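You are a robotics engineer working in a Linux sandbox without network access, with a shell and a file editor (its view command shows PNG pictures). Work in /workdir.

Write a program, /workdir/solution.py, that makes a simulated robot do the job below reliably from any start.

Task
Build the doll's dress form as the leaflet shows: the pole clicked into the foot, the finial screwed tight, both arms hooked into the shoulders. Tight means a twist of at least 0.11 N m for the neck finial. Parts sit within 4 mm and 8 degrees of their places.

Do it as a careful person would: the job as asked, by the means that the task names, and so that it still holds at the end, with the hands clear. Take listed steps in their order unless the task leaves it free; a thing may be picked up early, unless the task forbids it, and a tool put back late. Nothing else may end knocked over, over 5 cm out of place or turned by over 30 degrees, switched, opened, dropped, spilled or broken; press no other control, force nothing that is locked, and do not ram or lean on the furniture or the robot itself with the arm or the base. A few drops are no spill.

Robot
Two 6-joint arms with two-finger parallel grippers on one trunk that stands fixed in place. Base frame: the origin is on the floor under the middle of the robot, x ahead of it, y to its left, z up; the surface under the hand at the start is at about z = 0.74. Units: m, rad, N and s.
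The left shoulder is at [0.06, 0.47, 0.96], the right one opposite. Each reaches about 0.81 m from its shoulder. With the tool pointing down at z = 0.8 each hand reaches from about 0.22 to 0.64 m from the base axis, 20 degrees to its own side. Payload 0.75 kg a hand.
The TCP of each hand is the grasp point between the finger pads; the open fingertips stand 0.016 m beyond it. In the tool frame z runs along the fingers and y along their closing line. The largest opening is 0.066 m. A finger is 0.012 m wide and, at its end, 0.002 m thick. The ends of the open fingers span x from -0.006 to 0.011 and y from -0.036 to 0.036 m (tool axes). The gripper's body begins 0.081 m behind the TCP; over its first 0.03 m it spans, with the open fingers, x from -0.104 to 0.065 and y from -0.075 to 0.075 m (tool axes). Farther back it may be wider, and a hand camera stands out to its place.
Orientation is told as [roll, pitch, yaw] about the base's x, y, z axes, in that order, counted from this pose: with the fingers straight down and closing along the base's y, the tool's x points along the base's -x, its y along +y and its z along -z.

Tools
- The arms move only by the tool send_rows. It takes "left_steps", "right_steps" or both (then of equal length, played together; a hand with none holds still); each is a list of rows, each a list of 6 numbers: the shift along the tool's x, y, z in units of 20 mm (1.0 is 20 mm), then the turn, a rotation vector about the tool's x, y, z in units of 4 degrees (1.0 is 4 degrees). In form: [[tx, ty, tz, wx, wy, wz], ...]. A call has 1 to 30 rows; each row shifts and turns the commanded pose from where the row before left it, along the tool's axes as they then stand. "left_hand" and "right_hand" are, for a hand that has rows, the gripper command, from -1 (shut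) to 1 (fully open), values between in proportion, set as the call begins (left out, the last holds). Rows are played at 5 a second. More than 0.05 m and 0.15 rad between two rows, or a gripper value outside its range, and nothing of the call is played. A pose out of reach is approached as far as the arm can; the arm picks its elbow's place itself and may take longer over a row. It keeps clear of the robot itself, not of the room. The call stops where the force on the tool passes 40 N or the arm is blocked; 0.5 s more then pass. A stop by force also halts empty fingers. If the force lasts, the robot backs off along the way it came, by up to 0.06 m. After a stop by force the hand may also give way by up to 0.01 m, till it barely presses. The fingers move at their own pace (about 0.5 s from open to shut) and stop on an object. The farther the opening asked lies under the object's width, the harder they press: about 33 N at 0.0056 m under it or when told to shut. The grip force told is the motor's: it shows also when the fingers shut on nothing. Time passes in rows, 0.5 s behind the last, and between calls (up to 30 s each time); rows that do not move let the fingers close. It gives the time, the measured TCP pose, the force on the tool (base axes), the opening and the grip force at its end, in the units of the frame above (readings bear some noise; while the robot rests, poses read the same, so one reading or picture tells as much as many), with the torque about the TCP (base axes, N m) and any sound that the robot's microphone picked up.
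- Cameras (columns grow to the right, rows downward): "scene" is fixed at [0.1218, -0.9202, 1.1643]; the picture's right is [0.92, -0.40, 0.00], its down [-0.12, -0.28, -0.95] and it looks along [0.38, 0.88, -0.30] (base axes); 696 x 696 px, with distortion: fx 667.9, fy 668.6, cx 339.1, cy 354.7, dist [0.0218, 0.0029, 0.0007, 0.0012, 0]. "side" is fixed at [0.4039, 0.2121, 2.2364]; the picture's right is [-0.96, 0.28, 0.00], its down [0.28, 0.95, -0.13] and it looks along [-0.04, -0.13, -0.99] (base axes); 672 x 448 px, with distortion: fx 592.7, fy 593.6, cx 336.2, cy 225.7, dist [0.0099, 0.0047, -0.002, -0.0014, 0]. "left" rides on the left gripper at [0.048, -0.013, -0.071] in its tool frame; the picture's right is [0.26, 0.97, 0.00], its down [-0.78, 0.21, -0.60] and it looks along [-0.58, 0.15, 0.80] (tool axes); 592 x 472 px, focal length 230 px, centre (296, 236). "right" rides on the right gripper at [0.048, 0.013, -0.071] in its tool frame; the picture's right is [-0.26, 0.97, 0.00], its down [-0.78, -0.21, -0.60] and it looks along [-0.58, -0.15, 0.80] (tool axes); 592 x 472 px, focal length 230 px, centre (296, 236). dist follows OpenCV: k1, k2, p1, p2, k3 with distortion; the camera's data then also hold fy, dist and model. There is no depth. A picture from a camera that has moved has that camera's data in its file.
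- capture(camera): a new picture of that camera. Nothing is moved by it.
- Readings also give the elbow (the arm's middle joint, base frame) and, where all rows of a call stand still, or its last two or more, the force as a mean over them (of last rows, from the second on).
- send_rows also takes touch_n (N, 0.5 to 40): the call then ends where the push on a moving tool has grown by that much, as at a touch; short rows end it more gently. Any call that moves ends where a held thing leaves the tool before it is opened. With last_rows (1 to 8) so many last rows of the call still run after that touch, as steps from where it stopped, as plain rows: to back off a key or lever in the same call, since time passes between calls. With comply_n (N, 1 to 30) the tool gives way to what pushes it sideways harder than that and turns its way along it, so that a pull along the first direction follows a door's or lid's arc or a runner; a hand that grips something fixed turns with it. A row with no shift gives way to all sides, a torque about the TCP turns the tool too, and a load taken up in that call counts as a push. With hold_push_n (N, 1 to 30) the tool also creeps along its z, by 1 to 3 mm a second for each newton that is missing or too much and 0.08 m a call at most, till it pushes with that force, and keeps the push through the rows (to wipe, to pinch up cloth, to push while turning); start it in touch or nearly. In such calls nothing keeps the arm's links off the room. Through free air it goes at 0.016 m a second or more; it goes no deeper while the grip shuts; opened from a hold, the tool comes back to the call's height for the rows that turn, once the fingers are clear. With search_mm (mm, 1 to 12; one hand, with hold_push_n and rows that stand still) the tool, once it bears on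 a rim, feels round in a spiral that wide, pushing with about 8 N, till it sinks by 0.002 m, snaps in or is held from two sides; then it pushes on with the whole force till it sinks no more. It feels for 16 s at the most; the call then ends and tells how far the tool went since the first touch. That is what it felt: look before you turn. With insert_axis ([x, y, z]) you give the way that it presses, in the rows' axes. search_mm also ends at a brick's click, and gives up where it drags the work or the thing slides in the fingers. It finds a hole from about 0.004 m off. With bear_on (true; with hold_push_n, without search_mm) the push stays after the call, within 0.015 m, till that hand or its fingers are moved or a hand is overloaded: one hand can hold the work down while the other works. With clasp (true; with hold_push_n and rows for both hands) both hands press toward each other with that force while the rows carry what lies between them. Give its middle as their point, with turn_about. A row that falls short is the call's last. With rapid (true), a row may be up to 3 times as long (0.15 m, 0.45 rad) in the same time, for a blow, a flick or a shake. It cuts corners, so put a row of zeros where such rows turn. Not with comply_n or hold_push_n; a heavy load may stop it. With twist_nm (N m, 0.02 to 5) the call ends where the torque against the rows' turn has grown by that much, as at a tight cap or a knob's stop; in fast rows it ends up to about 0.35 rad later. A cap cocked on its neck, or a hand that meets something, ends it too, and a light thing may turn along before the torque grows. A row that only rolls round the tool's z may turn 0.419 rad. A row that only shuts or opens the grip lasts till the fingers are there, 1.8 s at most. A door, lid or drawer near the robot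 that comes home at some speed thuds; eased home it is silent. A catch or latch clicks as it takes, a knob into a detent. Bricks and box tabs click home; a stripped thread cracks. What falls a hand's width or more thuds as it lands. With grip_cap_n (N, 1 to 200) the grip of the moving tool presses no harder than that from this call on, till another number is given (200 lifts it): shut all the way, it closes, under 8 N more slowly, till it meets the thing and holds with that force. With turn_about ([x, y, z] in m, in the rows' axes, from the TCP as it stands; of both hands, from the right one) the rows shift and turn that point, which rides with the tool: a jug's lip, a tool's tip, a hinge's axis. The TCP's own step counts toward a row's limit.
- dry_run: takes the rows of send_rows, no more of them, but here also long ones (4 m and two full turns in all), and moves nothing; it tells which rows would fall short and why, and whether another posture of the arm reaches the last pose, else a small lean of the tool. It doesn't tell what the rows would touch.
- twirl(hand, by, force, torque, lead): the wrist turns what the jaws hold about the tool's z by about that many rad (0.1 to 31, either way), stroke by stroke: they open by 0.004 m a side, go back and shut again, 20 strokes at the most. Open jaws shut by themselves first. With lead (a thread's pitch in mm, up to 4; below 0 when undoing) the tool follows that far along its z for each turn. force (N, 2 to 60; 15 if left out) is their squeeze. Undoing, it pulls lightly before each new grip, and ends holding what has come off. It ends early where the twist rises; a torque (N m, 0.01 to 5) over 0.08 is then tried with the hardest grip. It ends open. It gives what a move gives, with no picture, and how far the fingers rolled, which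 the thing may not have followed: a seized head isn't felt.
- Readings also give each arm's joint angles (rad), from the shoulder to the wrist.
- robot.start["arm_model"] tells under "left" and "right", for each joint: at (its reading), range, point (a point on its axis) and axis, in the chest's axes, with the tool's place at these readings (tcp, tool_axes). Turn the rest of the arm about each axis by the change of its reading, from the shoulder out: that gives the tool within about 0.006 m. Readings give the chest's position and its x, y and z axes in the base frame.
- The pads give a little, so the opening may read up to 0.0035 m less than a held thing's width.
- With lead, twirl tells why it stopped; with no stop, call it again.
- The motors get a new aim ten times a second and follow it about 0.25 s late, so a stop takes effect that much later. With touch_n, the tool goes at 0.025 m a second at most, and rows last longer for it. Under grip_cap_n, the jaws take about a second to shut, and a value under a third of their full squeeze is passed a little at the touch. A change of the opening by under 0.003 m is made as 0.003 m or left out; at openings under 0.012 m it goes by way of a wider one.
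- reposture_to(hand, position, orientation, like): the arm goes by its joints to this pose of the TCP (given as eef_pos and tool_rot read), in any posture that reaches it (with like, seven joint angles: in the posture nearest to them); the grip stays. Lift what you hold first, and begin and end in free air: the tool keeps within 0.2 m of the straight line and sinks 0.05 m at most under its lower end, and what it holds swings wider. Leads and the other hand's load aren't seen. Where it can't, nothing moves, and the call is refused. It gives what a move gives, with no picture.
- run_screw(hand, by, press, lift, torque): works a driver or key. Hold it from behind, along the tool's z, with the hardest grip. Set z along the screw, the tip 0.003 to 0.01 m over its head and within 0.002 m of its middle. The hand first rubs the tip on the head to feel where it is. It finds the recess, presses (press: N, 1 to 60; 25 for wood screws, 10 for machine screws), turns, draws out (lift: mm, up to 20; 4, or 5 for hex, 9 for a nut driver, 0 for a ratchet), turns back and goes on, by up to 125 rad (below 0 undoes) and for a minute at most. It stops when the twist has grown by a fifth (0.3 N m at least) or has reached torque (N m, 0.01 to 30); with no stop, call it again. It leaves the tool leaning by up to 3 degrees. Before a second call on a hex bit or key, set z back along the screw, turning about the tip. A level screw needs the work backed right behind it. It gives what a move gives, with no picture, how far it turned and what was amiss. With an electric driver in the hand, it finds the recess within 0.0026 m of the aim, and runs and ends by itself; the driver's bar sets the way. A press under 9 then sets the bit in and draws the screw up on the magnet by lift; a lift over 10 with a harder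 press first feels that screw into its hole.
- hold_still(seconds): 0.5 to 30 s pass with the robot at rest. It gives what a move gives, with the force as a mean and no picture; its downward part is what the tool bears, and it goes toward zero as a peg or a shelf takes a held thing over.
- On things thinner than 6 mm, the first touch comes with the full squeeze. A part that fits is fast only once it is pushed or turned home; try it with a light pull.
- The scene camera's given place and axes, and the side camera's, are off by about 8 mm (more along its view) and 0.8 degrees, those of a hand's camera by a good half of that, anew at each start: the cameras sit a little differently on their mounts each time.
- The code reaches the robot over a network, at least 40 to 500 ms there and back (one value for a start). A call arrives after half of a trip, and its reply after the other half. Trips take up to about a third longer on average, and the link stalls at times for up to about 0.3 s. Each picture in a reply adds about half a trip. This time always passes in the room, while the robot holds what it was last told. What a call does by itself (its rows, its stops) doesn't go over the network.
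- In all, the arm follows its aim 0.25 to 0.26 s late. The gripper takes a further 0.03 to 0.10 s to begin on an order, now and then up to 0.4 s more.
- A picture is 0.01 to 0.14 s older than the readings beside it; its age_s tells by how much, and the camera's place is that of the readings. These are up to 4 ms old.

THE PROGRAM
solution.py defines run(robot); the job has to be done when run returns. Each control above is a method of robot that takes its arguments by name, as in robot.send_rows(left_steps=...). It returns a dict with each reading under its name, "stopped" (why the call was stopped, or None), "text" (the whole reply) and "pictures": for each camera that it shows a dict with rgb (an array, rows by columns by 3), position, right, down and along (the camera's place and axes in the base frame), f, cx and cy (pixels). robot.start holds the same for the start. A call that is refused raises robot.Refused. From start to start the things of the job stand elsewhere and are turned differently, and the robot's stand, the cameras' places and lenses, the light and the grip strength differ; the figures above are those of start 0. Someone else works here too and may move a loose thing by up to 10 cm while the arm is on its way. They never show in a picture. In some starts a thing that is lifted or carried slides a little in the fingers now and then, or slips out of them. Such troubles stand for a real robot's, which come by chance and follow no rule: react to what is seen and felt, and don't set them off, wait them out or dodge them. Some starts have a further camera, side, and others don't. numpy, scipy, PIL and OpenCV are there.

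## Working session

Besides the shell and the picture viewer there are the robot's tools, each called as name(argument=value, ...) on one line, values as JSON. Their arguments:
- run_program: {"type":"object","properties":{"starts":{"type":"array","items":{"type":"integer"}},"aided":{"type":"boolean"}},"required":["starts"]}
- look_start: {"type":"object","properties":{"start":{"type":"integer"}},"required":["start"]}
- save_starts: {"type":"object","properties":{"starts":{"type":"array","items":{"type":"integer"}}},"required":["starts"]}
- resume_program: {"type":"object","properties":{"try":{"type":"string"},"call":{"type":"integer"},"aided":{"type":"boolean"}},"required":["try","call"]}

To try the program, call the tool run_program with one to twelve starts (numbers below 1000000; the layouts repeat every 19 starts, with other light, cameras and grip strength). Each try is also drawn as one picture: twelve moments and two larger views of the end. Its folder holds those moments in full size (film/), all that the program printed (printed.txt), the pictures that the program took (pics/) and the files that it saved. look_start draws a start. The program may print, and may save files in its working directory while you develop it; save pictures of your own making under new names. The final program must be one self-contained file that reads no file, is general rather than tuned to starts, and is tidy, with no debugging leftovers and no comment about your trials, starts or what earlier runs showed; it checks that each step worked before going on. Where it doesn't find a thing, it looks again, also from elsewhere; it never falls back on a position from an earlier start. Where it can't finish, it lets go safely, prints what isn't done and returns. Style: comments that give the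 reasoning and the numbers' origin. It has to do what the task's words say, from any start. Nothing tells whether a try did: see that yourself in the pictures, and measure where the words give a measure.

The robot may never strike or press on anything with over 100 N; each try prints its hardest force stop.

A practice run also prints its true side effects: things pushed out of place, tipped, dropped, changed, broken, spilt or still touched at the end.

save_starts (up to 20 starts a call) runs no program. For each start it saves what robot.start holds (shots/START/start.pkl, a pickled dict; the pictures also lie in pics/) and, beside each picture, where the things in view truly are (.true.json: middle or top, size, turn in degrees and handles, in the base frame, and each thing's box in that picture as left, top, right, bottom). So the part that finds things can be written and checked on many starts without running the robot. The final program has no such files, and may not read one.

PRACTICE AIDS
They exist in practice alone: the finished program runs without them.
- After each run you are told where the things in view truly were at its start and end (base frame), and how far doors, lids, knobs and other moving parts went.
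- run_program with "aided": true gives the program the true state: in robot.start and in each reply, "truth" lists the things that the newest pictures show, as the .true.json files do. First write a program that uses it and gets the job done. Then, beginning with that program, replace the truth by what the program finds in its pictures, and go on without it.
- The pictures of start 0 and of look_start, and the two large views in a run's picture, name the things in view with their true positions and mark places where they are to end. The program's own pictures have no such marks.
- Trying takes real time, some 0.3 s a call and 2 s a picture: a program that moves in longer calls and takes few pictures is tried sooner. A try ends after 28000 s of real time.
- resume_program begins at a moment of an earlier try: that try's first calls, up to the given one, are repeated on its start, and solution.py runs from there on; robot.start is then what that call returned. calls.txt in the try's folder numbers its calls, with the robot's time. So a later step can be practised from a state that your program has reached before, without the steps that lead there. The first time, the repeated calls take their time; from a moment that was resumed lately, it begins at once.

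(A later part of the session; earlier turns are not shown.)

run_program(starts=[24,26,30,32,34,27,23,25], aided=true)

```text
start 24: the program ran to its end; ended at 988 s after 501 calls; force stops 0; side effects: none; picture: runs/035_start24/film.png
truly, at the start (base frame, m): dress form foot middle [0.43, 0.01, 0.754], turned -90.0 degrees; pole sleeve middle [0.583, -0.356, 0.765], turned -13.0 degrees; hip block middle [0.3, 0.195, 0.768], turned -90.0 degrees; waist disc middle [0.335, 0.425, 0.744], turned -166.0 degrees; waist block middle [0.4, 0.195, 0.759], turned -90.0 degrees; waist disc middle [0.326, 0.327, 0.749], turned -145.0 degrees; chest block middle [0.5, 0.195, 0.763], turned -90.0 degrees; shoulder block middle [0.5, 0.33, 0.755], turned -90.0 degrees; neck block middle [0.519, -0.464, 0.752], turned 46.0 degrees; padded arm middle [0.365, -0.223, 0.753], turned -90.0 degrees; padded arm middle [0.365, -0.308, 0.753], turned -90.0 degrees; square pole middle [0.402, -0.14, 0.762], turned -90.0 degrees; neck finial middle [0.5, -0.2, 0.761], turned -90.0 degrees; form fittings tray middle [0.4, -0.24, 0.748], turned -90.0 degrees; form block tray middle [0.4, 0.26, 0.746], turned -90.0 degrees
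truly, at the end (base frame, m): dress form foot middle [0.345, 0.051, 0.754], turned 3.0 degrees; pole sleeve middle [0.345, 0.051, 0.797], turned 91.0 degrees; hip block middle [0.345, 0.05, 0.844], turned 0.0 degrees; waist disc middle [0.345, 0.051, 0.909], turned 180.0 degrees; waist block middle [0.346, 0.051, 0.89], turned -2.0 degrees; waist disc middle [0.346, 0.051, 0.872], turned 0.0 degrees; chest block middle [0.345, 0.051, 0.931], turned -1.0 degrees; shoulder block middle [0.346, 0.05, 0.959], turned -1.0 degrees; neck block middle [0.346, 0.051, 0.981], turned 179.0 degrees; padded arm middle [0.301, 0.051, 0.914], turned 179.0 degrees; padded arm middle [0.39, 0.05, 0.914], turned -1.0 degrees; square pole middle [0.345, 0.051, 0.878], turned 2.0 degrees; neck finial middle [0.345, 0.051, 1.009], turned -104.0 degrees; form block tray middle [0.4, 0.26, 0.746], turned -90.0 degrees; form fittings tray middle [0.4, -0.24, 0.748], turned -90.0 degrees; bobbin case middle [0.35, -0.62, 0.747], turned -90.0 degrees
left: 0 []

start 26: the program ran to its end; ended at 1985 s after 954 calls; force stops 0; side effects: none; picture: runs/035_start26/film.png
truly, at the start (base frame, m): dress form foot middle [0.38, 0.01, 0.754], turned -90.0 degrees; pole sleeve middle [0.494, -0.438, 0.765], turned -107.0 degrees; hip block middle [0.25, 0.195, 0.768], turned -90.0 degrees; waist disc middle [0.268, 0.369, 0.749], turned 3.0 degrees; waist block middle [0.35, 0.195, 0.759], turned -90.0 degrees; waist disc middle [0.324, 0.293, 0.749], turned -4.0 degrees; chest block middle [0.45, 0.195, 0.763], turned -90.0 degrees; shoulder block middle [0.45, 0.33, 0.755], turned -90.0 degrees; neck block middle [0.526, -0.328, 0.752], turned -140.0 degrees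; padded arm middle [0.315, -0.223, 0.753], turned -90.0 degrees; padded arm middle [0.315, -0.308, 0.753], turned -90.0 degrees; square pole middle [0.352, -0.14, 0.762], turned -90.0 degrees; neck finial middle [0.45, -0.2, 0.761], turned -90.0 degrees; form fittings tray middle [0.35, -0.24, 0.748], turned -90.0 degrees; form block tray middle [0.35, 0.26, 0.746], turned -90.0 degrees; leaflet middle [0.68, -0.23, 0.873], turned -86.0 degrees
truly, at the end (base frame, m): dress form foot middle [0.346, 0.042, 0.754], turned -173.0 degrees; pole sleeve middle [0.347, 0.042, 0.797], turned -179.0 degrees; hip block middle [0.347, 0.042, 0.845], turned -179.0 degrees; waist disc middle [0.346, 0.042, 0.909], turned 4.0 degrees; waist block middle [0.346, 0.042, 0.89], turned -176.0 degrees; waist disc middle [0.346, 0.042, 0.872], turned 1.0 degrees; chest block middle [0.346, 0.042, 0.931], turned -179.0 degrees; shoulder block middle [0.346, 0.042, 0.959], turned -179.0 degrees; neck block middle [0.346, 0.042, 0.981], turned 92.0 degrees; padded arm middle [0.391, 0.043, 0.914], turned 1.0 degrees; padded arm middle [0.302, 0.04, 0.914], turned -179.0 degrees; square pole middle [0.346, 0.042, 0.878], turned -174.0 degrees; neck finial middle [0.346, 0.042, 1.009], turned 90.0 degrees; form block tray middle [0.35, 0.26, 0.746], turned -90.0 degrees; form fittings tray middle [0.348, -0.24, 0.748], turned -90.0 degrees; leaflet middle [0.68, -0.23, 0.873], turned -86.0 degrees
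Trouble: the finial was missed.
Trouble: the form has moved.
Trouble: the finial was missed.
left: 0 []

start 30: the program ran to its end; ended at 1570 s after 733 calls; force stops 0; side effects: none; picture: runs/035_start30/film.png
truly, at the start (base frame, m): dress form foot middle [0.43, 0.11, 0.754], turned -90.0 degrees; pole sleeve middle [0.529, -0.322, 0.765], turned 122.0 degrees; hip block middle [0.3, 0.295, 0.768], turned -90.0 degrees; waist disc middle [0.285, 0.412, 0.749], turned -107.0 degrees; waist block middle [0.4, 0.295, 0.759], turned -90.0 degrees; waist disc middle [0.396, 0.468, 0.749], turned -2.0 degrees; chest block middle [0.5, 0.295, 0.763], turned -90.0 degrees; shoulder block middle [0.5, 0.43, 0.755], turned -90.0 degrees; neck block middle [0.579, -0.186, 0.752], turned 144.0 degrees; padded arm middle [0.365, -0.122, 0.753], turned -90.0 degrees; padded arm middle [0.365, -0.207, 0.753], turned -90.0 degrees; square pole middle [0.402, -0.04, 0.762], turned -90.0 degrees; neck finial middle [0.5, -0.1, 0.761], turned -90.0 degrees; form fittings tray middle [0.4, -0.14, 0.748], turned -90.0 degrees; form block tray middle [0.4, 0.36, 0.746], turned -90.0 degrees; leaflet middle [0.733, -0.126, 0.873], turned -86.0 degrees
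truly, at the end (base frame, m): dress form foot middle [0.339, 0.092, 0.754], turned 4.0 degrees; pole sleeve middle [0.339, 0.092, 0.797], turned -86.0 degrees; hip block middle [0.338, 0.092, 0.844], turned 2.0 degrees; waist disc middle [0.338, 0.092, 0.872], turned 3.0 degrees; waist block middle [0.338, 0.093, 0.89], turned 3.0 degrees; waist disc middle [0.339, 0.092, 0.909], turned 2.0 degrees; chest block middle [0.339, 0.092, 0.931], turned 3.0 degrees; shoulder block middle [0.339, 0.092, 0.959], turned 2.0 degrees; neck block middle [0.339, 0.092, 0.981], turned -86.0 degrees; padded arm middle [0.366, -0.12, 0.753], turned -90.0 degrees; padded arm middle [0.294, 0.091, 0.914], turned -178.0 degrees; square pole middle [0.339, 0.092, 0.878], turned 94.0 degrees; neck finial middle [0.339, 0.092, 1.009], turned -170.0 degrees; form fittings tray middle [0.401, -0.137, 0.748], turned -90.0 degrees; leaflet middle [0.733, -0.126, 0.873], turned -86.0 degrees; bobbin case middle [0.35, -0.52, 0.747], turned -90.0 degrees
Trouble: the sleeve has moved.
Trouble: the sleeve has moved.
Trouble: the first arm does not go in.
Trouble: the second arm has moved.
KeyError('enough')
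left: 1 ['second arm']

start 32: the program ran to its end; ended at 1257 s after 560 calls; force stops 0; side effects: none; picture: runs/035_start32/film.png
truly, at the start (base frame, m): dress form foot middle [0.53, 0.06, 0.754], turned -90.0 degrees; pole sleeve middle [0.639, -0.387, 0.765], turned 135.0 degrees; hip block middle [0.4, 0.245, 0.768], turned -90.0 degrees; waist disc middle [0.444, 0.385, 0.749], turned -98.0 degrees; waist block middle [0.5, 0.245, 0.759], turned -90.0 degrees; waist disc middle [0.521, 0.408, 0.749], turned 89.0 degrees; chest block middle [0.6, 0.245, 0.763], turned -90.0 degrees; shoulder block middle [0.601, 0.396, 0.755], turned -93.0 degrees; neck block middle [0.618, -0.223, 0.757], turned 88.0 degrees; padded arm middle [0.465, -0.172, 0.753], turned -90.0 degrees; padded arm middle [0.465, -0.257, 0.753], turned -90.0 degrees; square pole middle [0.502, -0.09, 0.762], turned -90.0 degrees; neck finial middle [0.6, -0.15, 0.761], turned -90.0 degrees; form block tray middle [0.5, 0.31, 0.746], turned -90.0 degrees; form fittings tray middle [0.5, -0.19, 0.748], turned -90.0 degrees
truly, at the end (base frame, m): dress form foot middle [0.35, 0.074, 0.754], turned 9.0 degrees; pole sleeve middle [0.35, 0.074, 0.797], turned -84.0 degrees; hip block middle [0.35, 0.074, 0.845], turned 6.0 degrees; waist disc middle [0.35, 0.075, 0.909], turned 6.0 degrees; waist block middle [0.35, 0.075, 0.89], turned 6.0 degrees; waist disc middle [0.35, 0.074, 0.872], turned -174.0 degrees; chest block middle [0.35, 0.074, 0.931], turned 5.0 degrees; shoulder block middle [0.35, 0.075, 0.959], turned 4.0 degrees; neck block middle [0.35, 0.075, 0.981], turned -175.0 degrees; padded arm middle [0.395, 0.077, 0.914], turned 4.0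 degrees; padded arm middle [0.306, 0.072, 0.914], turned -176.0 degrees; square pole middle [0.35, 0.074, 0.878], turned 99.0 degrees; neck finial middle [0.35, 0.074, 1.009], turned -78.0 degrees; form block tray middle [0.5, 0.31, 0.746], turned -90.0 degrees; form fittings tray middle [0.5, -0.19, 0.748], turned -90.0 degrees; bobbin case middle [0.45, -0.57, 0.747], turned -90.0 degrees
left: 0 []

start 34: the program ran to its end; ended at 1219 s after 621 calls; force stops 0; side effects: none; picture: runs/035_start34/film.png
truly, at the start (base frame, m): dress form foot middle [0.53, 0.01, 0.754], turned -90.0 degrees; pole sleeve middle [0.635, -0.325, 0.77], turned -120.0 degrees; hip block middle [0.4, 0.195, 0.768], turned -90.0 degrees; waist disc middle [0.478, 0.338, 0.749], turned -34.0 degrees; waist block middle [0.5, 0.195, 0.759], turned -90.0 degrees; waist disc middle [0.539, 0.431, 0.744], turned -159.0 degrees; chest block middle [0.6, 0.195, 0.763], turned -90.0 degrees; shoulder block middle [0.6, 0.33, 0.755], turned -90.0 degrees; neck block middle [0.6, -0.26, 0.757], turned -90.0 degrees; padded arm middle [0.465, -0.222, 0.753], turned -90.0 degrees; padded arm middle [0.465, -0.307, 0.753], turned -90.0 degrees; square pole middle [0.502, -0.14, 0.762], turned -90.0 degrees; neck finial middle [0.6, -0.2, 0.761], turned -90.0 degrees; form fittings tray middle [0.5, -0.24, 0.748], turned -90.0 degrees; form block tray middle [0.5, 0.26, 0.746], turned -90.0 degrees
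truly, at the end (base frame, m): dress form foot middle [0.355, 0.049, 0.754], turned 6.0 degrees; pole sleeve middle [0.354, 0.049, 0.797], turned 7.0 degrees; hip block middle [0.355, 0.049, 0.844], turned 1.0 degrees; waist disc middle [0.355, 0.048, 0.872], turned -179.0 degrees; waist block middle [0.355, 0.049, 0.89], turned 1.0 degrees; waist disc middle [0.355, 0.049, 0.909], turned -179.0 degrees; chest block middle [0.355, 0.049, 0.931], turned 1.0 degrees; shoulder block middle [0.355, 0.049, 0.959], turned 0.0 degrees; neck block middle [0.355, 0.049, 0.981], turned 0.0 degrees; padded arm middle [0.399, 0.049, 0.914], turned 0.0 degrees; padded arm middle [0.31, 0.049, 0.914], turned 180.0 degrees; square pole middle [0.355, 0.049, 0.878], turned 5.0 degrees; neck finial middle [0.355, 0.049, 1.009], turned -84.0 degrees; form block tray middle [0.5, 0.26, 0.746], turned -90.0 degrees; form fittings tray middle [0.5, -0.24, 0.748], turned -90.0 degrees; bobbin case middle [0.45, -0.62, 0.747], turned -90.0 degrees
Trouble: the shoulder has moved.
left: 0 []

start 27: the program ran to its end; ended at 1098 s after 570 calls; force stops 0; side effects: none; picture: runs/035_start27/film.png
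truly, at the start (base frame, m): dress form foot middle [0.43, 0.11, 0.754], turned -90.0 degrees; pole sleeve middle [0.515, -0.174, 0.77], turned -154.0 degrees; hip block middle [0.3, 0.295, 0.768], turned -90.0 degrees; waist disc middle [0.3, 0.43, 0.749], turned -90.0 degrees; waist block middle [0.4, 0.295, 0.759], turned -90.0 degrees; waist disc middle [0.345, 0.533, 0.744], turned -171.0 degrees; chest block middle [0.5, 0.295, 0.763], turned -90.0 degrees; shoulder block middle [0.5, 0.43, 0.755], turned -90.0 degrees; neck block middle [0.583, -0.253, 0.752], turned 164.0 degrees; padded arm middle [0.365, -0.122, 0.753], turned -90.0 degrees; padded arm middle [0.365, -0.207, 0.753], turned -90.0 degrees; square pole middle [0.402, -0.04, 0.762], turned -90.0 degrees; neck finial middle [0.5, -0.1, 0.761], turned -90.0 degrees; form fittings tray middle [0.4, -0.14, 0.748], turned -90.0 degrees; form block tray middle [0.4, 0.36, 0.746], turned -90.0 degrees; leaflet middle [0.725, -0.167, 0.873], turned -92.0 degrees
truly, at the end (base frame, m): dress form foot middle [0.345, 0.087, 0.754], turned 7.0 degrees; pole sleeve middle [0.345, 0.087, 0.797], turned 3.0 degrees; hip block middle [0.345, 0.087, 0.844], turned 4.0 degrees; waist disc middle [0.345, 0.087, 0.872], turned 3.0 degrees; waist block middle [0.345, 0.087, 0.89], turned 3.0 degrees; waist disc middle [0.345, 0.087, 0.909], turned -176.0 degrees; chest block middle [0.345, 0.087, 0.931], turned 2.0 degrees; shoulder block middle [0.345, 0.087, 0.959], turned 5.0 degrees; neck block middle [0.345, 0.087, 0.981], turned 4.0 degrees; padded arm middle [0.39, 0.091, 0.914], turned 5.0 degrees; padded arm middle [0.301, 0.083, 0.914], turned -175.0 degrees; square pole middle [0.345, 0.087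, 0.878], turned 98.0 degrees; neck finial middle [0.345, 0.087, 1.009], turned -124.0 degrees; form block tray middle [0.4, 0.36, 0.746], turned -90.0 degrees; form fittings tray middle [0.4, -0.14, 0.748], turned -90.0 degrees; bobbin case middle [0.35, -0.52, 0.747], turned -90.0 degrees
left: 0 []

start 23: the program ran to its end; ended at 1047 s after 505 calls; force stops 0; side effects: none; picture: runs/035_start23/film.png
truly, at the start (base frame, m): dress form foot middle [0.43, 0.01, 0.754], turned -90.0 degrees; pole sleeve middle [0.599, -0.242, 0.765], turned -10.0 degrees; hip block middle [0.3, 0.195, 0.768], turned -90.0 degrees; waist disc middle [0.316, 0.346, 0.749], turned 73.0 degrees; waist block middle [0.4, 0.195, 0.759], turned -90.0 degrees; waist disc middle [0.428, 0.346, 0.749], turned 100.0 degrees; chest block middle [0.5, 0.195, 0.763], turned -90.0 degrees; shoulder block middle [0.5, 0.33, 0.755], turned -90.0 degrees; neck block middle [0.5, -0.26, 0.757], turned -90.0 degrees; padded arm middle [0.365, -0.222, 0.753], turned -90.0 degrees; padded arm middle [0.365, -0.307, 0.753], turned -90.0 degrees; square pole middle [0.402, -0.14, 0.762], turned -90.0 degrees; neck finial middle [0.5, -0.2, 0.761], turned -90.0 degrees; form fittings tray middle [0.4, -0.24, 0.748], turned -90.0 degrees; form block tray middle [0.4, 0.26, 0.746], turned -90.0 degrees
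truly, at the end (base frame, m): dress form foot middle [0.349, 0.052, 0.754], turned 4.0 degrees; pole sleeve middle [0.349, 0.052, 0.797], turned 94.0 degrees; hip block middle [0.349, 0.053, 0.845], turned 0.0 degrees; waist disc middle [0.348, 0.052, 0.872], turned 180.0 degrees; waist block middle [0.349, 0.052, 0.89], turned 0.0 degrees; waist disc middle [0.349, 0.053, 0.909], turned 180.0 degrees; chest block middle [0.349, 0.052, 0.931], turned 0.0 degrees; shoulder block middle [0.349, 0.053, 0.959], turned 0.0 degrees; neck block middle [0.349, 0.052, 0.981], turned -1.0 degrees; padded arm middle [0.393, 0.053, 0.914], turned 0.0 degrees; padded arm middle [0.304, 0.052, 0.914], turned 180.0 degrees; square pole middle [0.349, 0.052, 0.878], turned 4.0 degrees; neck finial middle [0.349, 0.052, 1.009], turned -88.0 degrees; form block tray middle [0.401, 0.26, 0.746], turned -90.0 degrees; form fittings tray middle [0.4, -0.24, 0.748], turned -90.0 degrees; bobbin case middle [0.35, -0.62, 0.747], turned -90.0 degrees
Trouble: the lower disc was missed.
left: 0 []

start 25: the program ran to its end; ended at 1094 s after 544 calls; force stops 0; side effects: none; picture: runs/035_start25/film.png
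truly, at the start (base frame, m): dress form foot middle [0.43, 0.01, 0.754], turned -90.0 degrees; pole sleeve middle [0.492, -0.362, 0.77], turned 101.0 degrees; hip block middle [0.3, 0.195, 0.768], turned -90.0 degrees; waist disc middle [0.282, 0.312, 0.749], turned -81.0 degrees; waist block middle [0.4, 0.195, 0.759], turned -90.0 degrees; waist disc middle [0.375, 0.362, 0.749], turned -170.0 degrees; chest block middle [0.5, 0.195, 0.763], turned -90.0 degrees; shoulder block middle [0.5, 0.33, 0.755], turned -90.0 degrees; neck block middle [0.485, -0.262, 0.757], turned -90.0 degrees; padded arm middle [0.35, -0.225, 0.753], turned -90.0 degrees; padded arm middle [0.35, -0.31, 0.753], turned -90.0 degrees; square pole middle [0.386, -0.142, 0.762], turned -90.0 degrees; neck finial middle [0.484, -0.202, 0.761], turned -90.0 degrees; form block tray middle [0.4, 0.26, 0.746], turned -90.0 degrees; form fittings tray middle [0.384, -0.242, 0.748], turned -90.0 degrees
truly, at the end (base frame, m): dress form foot middle [0.347, 0.055, 0.754], turned 0.0 degrees; pole sleeve middle [0.347, 0.055, 0.797], turned 177.0 degrees; hip block middle [0.347, 0.055, 0.844], turned -3.0 degrees; waist disc middle [0.347, 0.054, 0.872], turned -1.0 degrees; waist block middle [0.347, 0.054, 0.89], turned -3.0 degrees; waist disc middle [0.347, 0.054, 0.909], turned 178.0 degrees; chest block middle [0.347, 0.054, 0.931], turned -3.0 degrees; shoulder block middle [0.347, 0.054, 0.959], turned -3.0 degrees; neck block middle [0.347, 0.054, 0.981], turned -2.0 degrees; padded arm middle [0.391, 0.053, 0.914], turned -3.0 degrees; padded arm middle [0.302, 0.056, 0.914], turned 177.0 degrees; square pole middle [0.347, 0.055, 0.878], turned 1.0 degrees; neck finial middle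 [0.347, 0.055, 1.009], turned -70.0 degrees; form block tray middle [0.4, 0.26, 0.746], turned -90.0 degrees; form fittings tray middle [0.385, -0.242, 0.748], turned -90.0 degrees; bobbin case middle [0.35, -0.62, 0.747], turned -90.0 degrees
Trouble: the hip has moved.
left: 0 []
```

```bash
cd /workdir/dev; cp -r src src_035; wc -l src/*; ls /workdir/runs | tail -20
```

```text
   90 src/a_head.py
  120 src/b_arm.py
  160 src/c_grid.py
  114 src/d_shape.py
   66 src/e_parts.py
  157 src/f_vision.py
  118 src/f_wchart.py
  143 src/g_move.py
  132 src/h_room.py
   89 src/i_search.py
  215 src/j_hand.py
  374 src/k_job.py
 1778 total
033_start12
033_start16
033_start17
033_start9
034_start18
034_start19
034_start20
034_start21
034_start22
034_start24
034_start26
034_start29
035_start23
035_start24
035_start25
035_start26
035_start27
035_start30
035_start32
035_start34
```

```bash
cd /workdir/dev; cat src/k_job*
```

```text
# ---------------------------------------------------------------------------
# The job. Heights are over the foot's underside.

POLE_SEAT = 0.009                          # the pole's end, once it has clicked
COLLAR = 0.032                             # the collar's top, on which the blocks stack
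TIP = POLE_SEAT + 0.2575                   # the top of the pole's stud
BALL, BALL_WIDTH = 0.0223, 0.0214           # the finial's ball: its middle over the finial's underside
AJAR = 0.044                               # fingers so far open pass the finial's base
TIGHT, IDLE = 0.11, 0.03                   # N m: the task's twist, and what the wrist's own friction reads as
WORK_SPOT = np.array([0.34, 0.07])         # both hands reach the form's top here, the left one from above
STROKE, SHORT = 5.4, 0.45                  # rad: the last joint's travel less a margin, and a short stroke
PITCH = 1 * MM                             # of the stud's thread
WIND_UP = 6 * DEG                          # of the soft wrist under the foot's friction on the mat
SLOT, STRAP = 0.0261, 0.112                # a slot from the pole; the hook's underside in a doll arm's frame
# Let go, a doll arm swings in about its slot's edge till the tab's play is used up.
SWING = nudged(np.eye(4), np.r_[0, 0, 0, -5 * DEG * Y], np.array([0.033, 0, STRAP]))
ASIDE = [(0, 0), (0, 0), (0, 2), (0, -2), (2, 0), (-2, 0), (0, 0)]      # after two misses the aim is varied


class Job(Handler):
    def __init__(self, robot):
        super().__init__(robot)
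        self.fast = set()                                # the pole once it has clicked, the finial once it is tight
        self.doubted = None                              # the part of a step that did not end well
        self.look_on = None                              # takes the free hand to where it sees a part go in

    def place(self, seat, height=0.0):
        """A place in the form, raised by `height`, in the base frame."""
        return moved(self.foot.pose @ seat, height * Z)

    def bring(self, arm, height):
        """The tool's pose that holds its part so high over that part's seat."""
        return self.place(arm.held.seat, height) @ inv(arm.held.pose)

    def fetch(self, part, seats, entry, sight, drops=(0,)):
        """Take a part and bring it to the offset `entry` from one of its `seats`, with the other hand looking on.

        `sight` tells for that hand the point, elevation, azimuth and distance of its look.
        The part is let go `drops` above its seat, the lower the better.
        """
        plan = self.prepare(part, [Way(self.place(seat) @ pose(entry), self.place(seat, drop), 1 / (1 + 40 * drop), seat)
                                   for seat in seats for drop in drops])
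        arm, helper, part.seat = plan.arm, self.other(plan.arm), plan.way.seat
        self.pick(part, plan)
        self.travel(arm, plan.way.entry @ inv(part.pose))
        self.look_on = functools.partial(self.watch, helper, *sight(helper),
                                         busy=[plan.way.entry @ plan.grasp, plan.way.end @ plan.grasp])
        self.look_on()
        self.check_hold(arm, self.look(arm))             # while there is still room under it
        planned, now = (self.clearance(arm, giving(plan.way, grasp), self.obstacles([part]), arm.gap, tips=False)
                        for grasp in (plan.grasp, inv(part.pose)))
        if now < min(4 * MM, planned - 4 * MM):
            raise Stuck("the %s has slid too far in the fingers" % part.name)
        return arm, (plan.way.end - self.place(part.seat))[2, 3]

    def enter(self, arm, rim, depth, play, datum=None):
        """Lower a held part over or into what it meets at `rim` above its seat, till it is `depth` past that.

        `play` is how well it has to be aimed, and `datum` the part of the form that counts, if not all of it.
        """
        part = arm.held
        for misses, aside in enumerate(ASIDE):
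            self.glide(arm, self.bring(arm, rim + 0.007), 0.008)
            # A hand that holds a block sees the form too, and with the other hand's view that tells depth.
            plain = part in self.blocks + [self.finial] and not misses
            self.compare(arm, datum, None if plain else functools.partial(self.look_on, anew=True))
            shift = play * self.place(part.seat)[:3, :2] @ aside
            self.trim(arm, moved(self.bring(arm, rim + 0.004), shift), apply(part.pose, part.end), play, tries=7)
            for past in sorted({4 * MM, depth}):         # a miss shows after 4 mm, before it presses hard
                self.glide(arm, moved(self.bring(arm, rim - past - 0.005), shift), 0.005, free=False)
                if datum:                                # a hook's lever would hide a miss from the readings
                    self.compare(arm, datum)
                if apply(inv(self.place(part.seat)) @ arm.tool @ part.pose, part.end)[2] - part.end[2] > rim - past:
                    break
            else:
                return
            self.glide(arm, moved(arm.tool, 0.008 * Z), 0.006, free=False)
        raise Stuck("the %s does not go in" % part.name)

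    def leave(self, arm, gap=None):
        """Let a part go, draw back and see that it sits."""
        part = arm.held
        self.let_go(arm, gap)
        self.glide(arm, backed(arm.tool, 0.06), 0.015)
        if not self.seated(part, part.seat, [self.look(hand) for hand in self.arms]):
            raise Lost("the %s is not in its place" % part.name)
        self.built[part] = part.seat

    def stand_pole(self, pole):
        # The foot looks the same from four sides. Its x is taken across the robot, so the form will face it.
        self.foot.pose = max((self.foot.pose @ turn for turn in self.foot.turns), key=lambda T: T[1, 0])
        rim = self.foot.height - POLE_SEAT
        arm, _ = self.fetch(pole, [moved(turn, POLE_SEAT * Z) for turn in pole.turns], (rim + 0.03) * Z,
                            lambda helper: (apply(self.foot.pose, 0.04 * Z), 30 * DEG, None, 0.16))
        self.enter(arm, rim, 0.008, 0.7 * MM)
        self.glide(arm, self.bring(arm, 0), 0.004, free=False)
        self.let_go(arm)
        self.built[pole] = pose(POLE_SEAT * Z)

    def click_pole(self, pole):
        """Press the pole home with a grip just over its collar, where a push cannot cock it."""
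        holds = [(arm, backed(self.foot.pose @ turn @ hand_pose(0.05 * Z, 0, 60 * DEG), PAD))
                 for arm in self.arms for turn in pole.turns]
        arm, hold = max(holds, key=lambda h: min(h[0].ease(h[1]), 0.4) - apart(h[0].tool, h[1]))
        if apart(arm.tool, hold) > 0.15:
            self.travel(arm, backed(hold, 0.04), self.opening(pole))
        self.glide(arm, hold)
        self.trim(arm, hold, across=1 * MM)
        self.grip(arm, 0)
        if not 0.5 * pole.width < arm.gap < 1.2 * pole.width:
            raise Lost("the pole was missed")
        relaxed = arm.command
        for push in (6, 10, 14, 18, 21, 24, 27, 30, 32, 32):      # up to 24 N are needed, and friction takes some
            if "snap" in self.sounds or not self.press(arm, -push * Z, PAD * Z):
                break
        self.send(arm, [relaxed] * 3)
        if "snap" not in self.sounds:
            raise Stuck("the pole did not click")
        self.fast.add(pole)
        self.draw_near(arm)

    def draw_near(self, arm):
        """Slide the foot, by its pole, as close to the work spot as the things around it allow."""
        here, radius = self.foot.pose[:2, 3], self.foot.shape.points[:, 0].max()
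        points = self.obstacles([self.foot, self.pole])[:, :2]

        def room(spot):
            return np.linalg.norm(np.linspace(here, spot, 8)[:, None] - points, axis=2).min() - radius

        spots = here + 0.005 * np.array(list(itertools.product(range(-44, 5), range(-20, 21))))
        spot = next(spot for spot in sorted(spots, key=lambda spot: norm(spot - WORK_SPOT))
                    if self.furnishing.bears(spot - (0.6 * radius, 0)) and room(spot) >= min(0.012, room(here))
                    or norm(spot - here) < MM)
        start = arm.tool
        goal = moved(start, np.r_[spot - here, 0])
        self.park(self.other(arm))
        self.glide(arm, goal, 0.008, free=False)
        lag = (goal - arm.tool)[:3, 3] * (1, 1, 0)       # the foot's friction holds the soft arm back
        self.glide(arm, moved(goal, 0.8 * lag), 0.008, free=False)
        self.glide(arm, moved(start, (arm.tool - start)[:3, 3] * (1, 1, 0)), free=False)
        step = offset(start, arm.tool)
        self.foot.pose = moved(self.foot.pose, step[:3] * (1, 1, 0), step[5] * Z)
        self.grip(arm, 0.04)
        self.glide(arm, backed(arm.tool, 0.06))
        self.refit_form([self.look(arm)], 3 * MM)

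    def top_sight(self, helper):
        return apply(self.foot.pose, (TIP + 0.01) * Z), 15 * DEG, helper.side * 35 * DEG, 0.15

    def seat_of(self, part):
        below = self.blocks[:self.parts.index(part) - 2]
        return pose((COLLAR + sum(block.height for block in below)) * Z)

    def thread(self, block):
        rim = TIP - self.seat_of(block)[2, 3]
        arm, drop = self.fetch(block, [self.seat_of(block) @ turn for turn in block.turns], (rim + 0.025) * Z,
                               self.top_sight, (0, 0.012, 0.024, 0.036))
        # The stud is 13.5 mm long and the chamfer under it 4 mm; below these the square pole is in the hole.
        self.enter(arm, rim, 0.02, 0.8 * MM)
        self.glide(arm, self.bring(arm, drop), 0.01, free=False)
        self.leave(arm)

    def cap(self, finial):
        """Set the finial on the stud, where it rests 6 mm above the neck."""
        start = moved(self.seat_of(finial), 0.006 * Z)
        rim = TIP - start[2, 3]
        arm, _ = self.fetch(finial, [start @ turn for turn in finial.turns[::2]], (rim + 0.025) * Z, self.top_sight)
        self.enter(arm, rim, 0.004, 0.6 * MM)
        self.leave(arm)

    def from_above(self, part, height, roll):
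        """The left hand's pose straight down on the form, with its pads so high on a part and this last joint angle."""
        q = self.left.ik(hand_pose(apply(self.place_of(part), (height + PAD) * Z), 0, 0))
        if q is None:
            raise Stuck("the top of the form is out of reach")
        return self.left.fk(np.r_[q[:5], roll + self.left.bias[5]])

    def reach_down(self, part, height, roll, gap):
        """Bring the left hand's fingers down round the form's top."""
        self.travel(self.left, self.from_above(self.finial, 0.05, roll), gap, may_ask=False)
        self.refit_form([self.look(self.left)])
        self.trim(self.left, self.from_above(self.finial, 0.05, roll), across=1.5 * MM, up=5 * MM, turn=2 * DEG, tries=3)
        self.glide(self.left, self.from_above(part, height, roll), 0.008)

    def take_hold(self, part, height, roll, width, force=200):
        self.trim(self.left, self.from_above(part, height, roll), PAD * Z, up=1.5 * MM, turn=2 * DEG, tries=3)
        self.grip(self.left, 0, force)
        if abs(self.left.gap + 2 * MM - width) > 4 * MM:
            raise Lost("the %s was missed" % part.name)

    def rise(self):
        self.glide(self.left, self.from_above(self.finial, 0.05, self.left.q[5]), 0.012)

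    def pin_foot(self):
        """Hold the form down with the right hand's fingertips on its foot. A grip on a block would twist that
        block on the pole, and wedge the stack so that the finial felt tight too soon."""
        right, points, gap = self.right, self.obstacles([self.foot]), 0.05
        holds = [backed(hand_pose(apply(self.foot.pose, 0.012 * Z) - 0.045 * level(azimuth), azimuth, tilt), TIPS)
                 for azimuth in np.arange(30, 131, 10) * DEG for tilt in np.arange(40, 51, 5) * DEG]
        hold = max(holds, key=lambda T: min(right.ease(T) / 10, self.clearance(right, [T], points, gap, tips=False)))
        self.travel(right, backed(moved(hold, 0.015 * Z), 0.04), gap)
        self.glide(right, moved(hold, 0.008 * Z), 0.01)
        self.trim(right, moved(hold, 0.008 * Z), across=1.5 * MM, turn=2 * DEG)
        self.glide(right, moved(hold, -0.002 * Z), 0.004, free=False)
        bend = right.jacobian(right.q, TIPS * Z)[:3].T @ (-12 * Z) / right.STIFFNESS
        self.follow(right, [right.q + right.bias + k * bend for k in (0.3, 0.6, 1)], free=False)

    def tighten(self, finial):
        """Screw the finial down by its ball, with the left hand.

        It runs free for six turns and stiffly for half a turn more. Pads at 30 N then slip at 0.25 to 0.45 N m,
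        well over what is asked and under what harms the thread. A slipping ball rolls out of the fingers,
        so the strokes are short once it is stiff.
        """
        left, right = self.arms
        self.pin_foot()
        self.reach_down(finial, BALL, STROKE / 2, AJAR)
        home, stiff, twist = self.seat_of(finial)[2, 3], 0, 0
        for _ in range(60):
            self.take_hold(finial, BALL, STROKE / 2, BALL_WIDTH, 30)
            for angle in [STROKE / 4] * 4 if twist < 0.75 * TIGHT else [SHORT]:
                self.roll(left, angle, 0.25)
                twist = self.reply["left_torque"][2] - IDLE
                if twist >= 0.75 * TIGHT:
                    break
            height = self.built[finial][2, 3] - PITCH * (STROKE / 2 - left.q[5]) / (2 * np.pi)
            self.built[finial] = pose(max(home, height) * Z)
            self.grip(left, AJAR)
            if height < home + PITCH and twist > TIGHT:  # earlier than that, a twist is not from the neck
                stiff += SHORT
                if stiff > np.pi or stiff > SHORT and twist > 2.5 * TIGHT:
                    break
            self.roll(left, left.ik(left.command)[5] - STROKE / 2)
        else:
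            raise Stuck("the finial does not get tight")
        self.rise()
        self.glide(right, moved(right.tool, 0.012 * Z), 0.006, free=False)
        self.glide(right, backed(right.tool, 0.05))
        self.watch(right, *self.top_sight(right))
        views = [self.look(left), self.look(right)]
        self.refit_form(views, turn=4 * DEG, turns=np.array([0, -12, -24]) * DEG)
        if not self.seated(finial, self.seat_of(finial), views):
            raise Stuck("the finial is not down on the neck")
        self.built[finial] = self.seat_of(finial)
        self.fast.add(finial)

    def turn_left(self, seat, facing):
        """How far the form has to turn clockwise till a doll arm's seat lies toward `facing`."""
        return (heading(-self.place(seat)[:3, 0]) - facing + 12 * DEG) % (2 * np.pi) - 12 * DEG

    def turn_form(self, seat, facing):
        """Turn the form by its shoulder block, the way that tightens the finial."""
        left, block, end = self.left, self.shoulder, self.left.limits[5, 1] - 0.1
        height = block.grip_point[2]
        for _ in range(5):
            angle = self.turn_left(seat, facing)
            if angle < 12 * DEG:
                return
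            self.park(self.right)
            # Of the two holds across the oval, take the one that leaves the last joint the longer way.
            across = (inv(self.from_above(block, height, 0)) @ self.place_of(block))[:2, 1]
            roll = end - (end - np.arctan2(across[0], across[1])) % np.pi
            self.reach_down(block, height, roll, OPEN)
            self.take_hold(block, height, roll, block.width)
            self.roll(left, min(angle + WIND_UP, roll + end), 0.12)
            self.roll(left, -WIND_UP, 0.05)
            self.foot.pose = moved(self.foot.pose, turn=(left.q[5] - roll) * Z)
            self.grip(left, OPEN)
            self.rise()
            self.watch(left, apply(self.foot.pose, 0.235 * Z), 45 * DEG, -85 * DEG, 0.14)
            self.refit_form([self.look(left)], 3 * MM, 5 * DEG, np.array([0, 12, -12]) * DEG)
        raise Stuck("the form does not turn")

    def hook(self, part):
        """Hook a doll arm in. It lies on its side, so the form is turned till the right hand can serve it as it is."""
        shoulder, facing = self.built[self.shoulder], 0 if part.pose[2, 1] > 0 else np.pi
        seats = [shoulder @ turn @ pose((-SLOT - part.end[0], 0, self.shoulder.height - STRAP))
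                 for turn in self.shoulder.turns]
        taken = [self.built[other] for other in self.doll_arms if other in self.built]
        seat = min((S for S in seats if all(apart(S, T) > 0.1 for T in taken)), key=lambda S: self.turn_left(S, facing))
        self.turn_form(seat, facing)
        rim = STRAP - part.end[2]
        arm, _ = self.fetch(part, [seat], (-0.02, 0, rim + 0.01),
                            lambda helper: (apply(self.place(seat, rim), part.end), 45 * DEG, -85 * DEG, 0.12))
        self.compare(arm, self.shoulder)                 # one finger is to pass between the arm and the chest
        self.enter(arm, rim, 0.004, 0.4 * MM, self.shoulder)
        self.glide(arm, self.bring(arm, 0.001), 0.004, free=False)
        part.seat = seat @ SWING
        self.leave(arm, part.width + 15 * MM)            # wide enough that the finger doesn't drag it askew

    def steps_left(self):
        """What is still to do, in the leaflet's order."""
        steps = ([(self.stand_pole, self.pole, self.built), (self.click_pole, self.pole, self.fast)]
                 + [(self.thread, block, self.built) for block in self.blocks]
                 + [(self.cap, self.finial, self.built), (self.tighten, self.finial, self.fast)]
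                 + [(self.hook, part, self.built) for part in self.doll_arms])
        return [(step, part) for step, part, done in steps if part not in done]

    def free_hands(self):
        """Put back what is held, open the fingers and draw both hands away."""
        for arm in sorted(self.arms, key=lambda arm: -arm.tool[2, 3]):
            with contextlib.suppress(Stuck):
                if arm.held:
                    self.put_back(arm)
                self.grip(arm, min(OPEN, arm.gap + 0.02))
                if self.clearance(arm, [arm.tool], self.obstacles(), arm.gap) < 0.03:
                    self.glide(arm, backed(arm.tool, 0.05), 0.015)
        for arm in self.arms:
            with contextlib.suppress(Stuck):
                self.park(arm)

    def take_stock(self):
        """See where the form stands, and which of its loose parts truly sit in it."""
        if self.pole not in self.built:
            return self.search(self.foot)
        views = []
        for arm in self.arms:                            # from further off than anyone would move the form
            self.watch(arm, apply(self.foot.pose, 0.13 * Z), 25 * DEG, arm.side * 70 * DEG, 0.28)
            views.append(self.look(arm))
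        top = max(self.built, key=self.parts.index)
        doubtful = [part for part in self.built if part in (top, *self.doll_arms) and part not in self.fast]
        for part in doubtful:
            part.seat, part.pose = self.built.pop(part), None
        try:
            self.refit_form(views, 4 * MM, 4 * DEG, np.array([0, -12, 12]) * DEG)
        except Lost:
            self.find_form(views)
        for part in doubtful + [part for _, part in self.steps_left()[len(doubtful):][:1]]:
            if part.seat is not None and part not in self.built and self.seated(part, part.seat, views):
                self.built[part] = part.seat

    def find_form(self, views):
        before = self.foot.pose
        self.spot([self.foot], views)
        self.foot.pose, found = before, self.foot.pose
        if found is None:
            raise Stuck("the form is nowhere to be seen")
        self.foot.pose = pose(found[:3, 3], before[:3, :3])
        self.refit_form(views, 3 * MM, 5 * DEG, np.array([0, -12, 12, -24, 24, -36, 36]) * DEG)

    def build(self):
        self.survey()
        for _ in range(10):
            try:
                if self.foot.pose is None:
                    self.search(self.foot)
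                while self.steps_left():
                    step, part = self.steps_left()[0]
                    if part not in self.built and (part.pose is None or part is self.doubted):
                        self.search(part)
                    self.doubted = part
                    step(part)
                    self.doubted = None
                self.free_hands()
                self.take_stock()
                if not self.steps_left():
                    return
            except Stuck as trouble:
                print("Trouble: %s." % trouble)
                self.free_hands()
                self.take_stock()


def run(robot):
    job = Job(robot)
    try:
        job.build()
    except (Stuck, robot.Refused) as trouble:
        print("Giving up: %s." % trouble)
    job.free_hands()
    for step, part in job.steps_left():
        print("Not done: %s (%s)." % (step.__name__.replace("_", " "), part.name))
```

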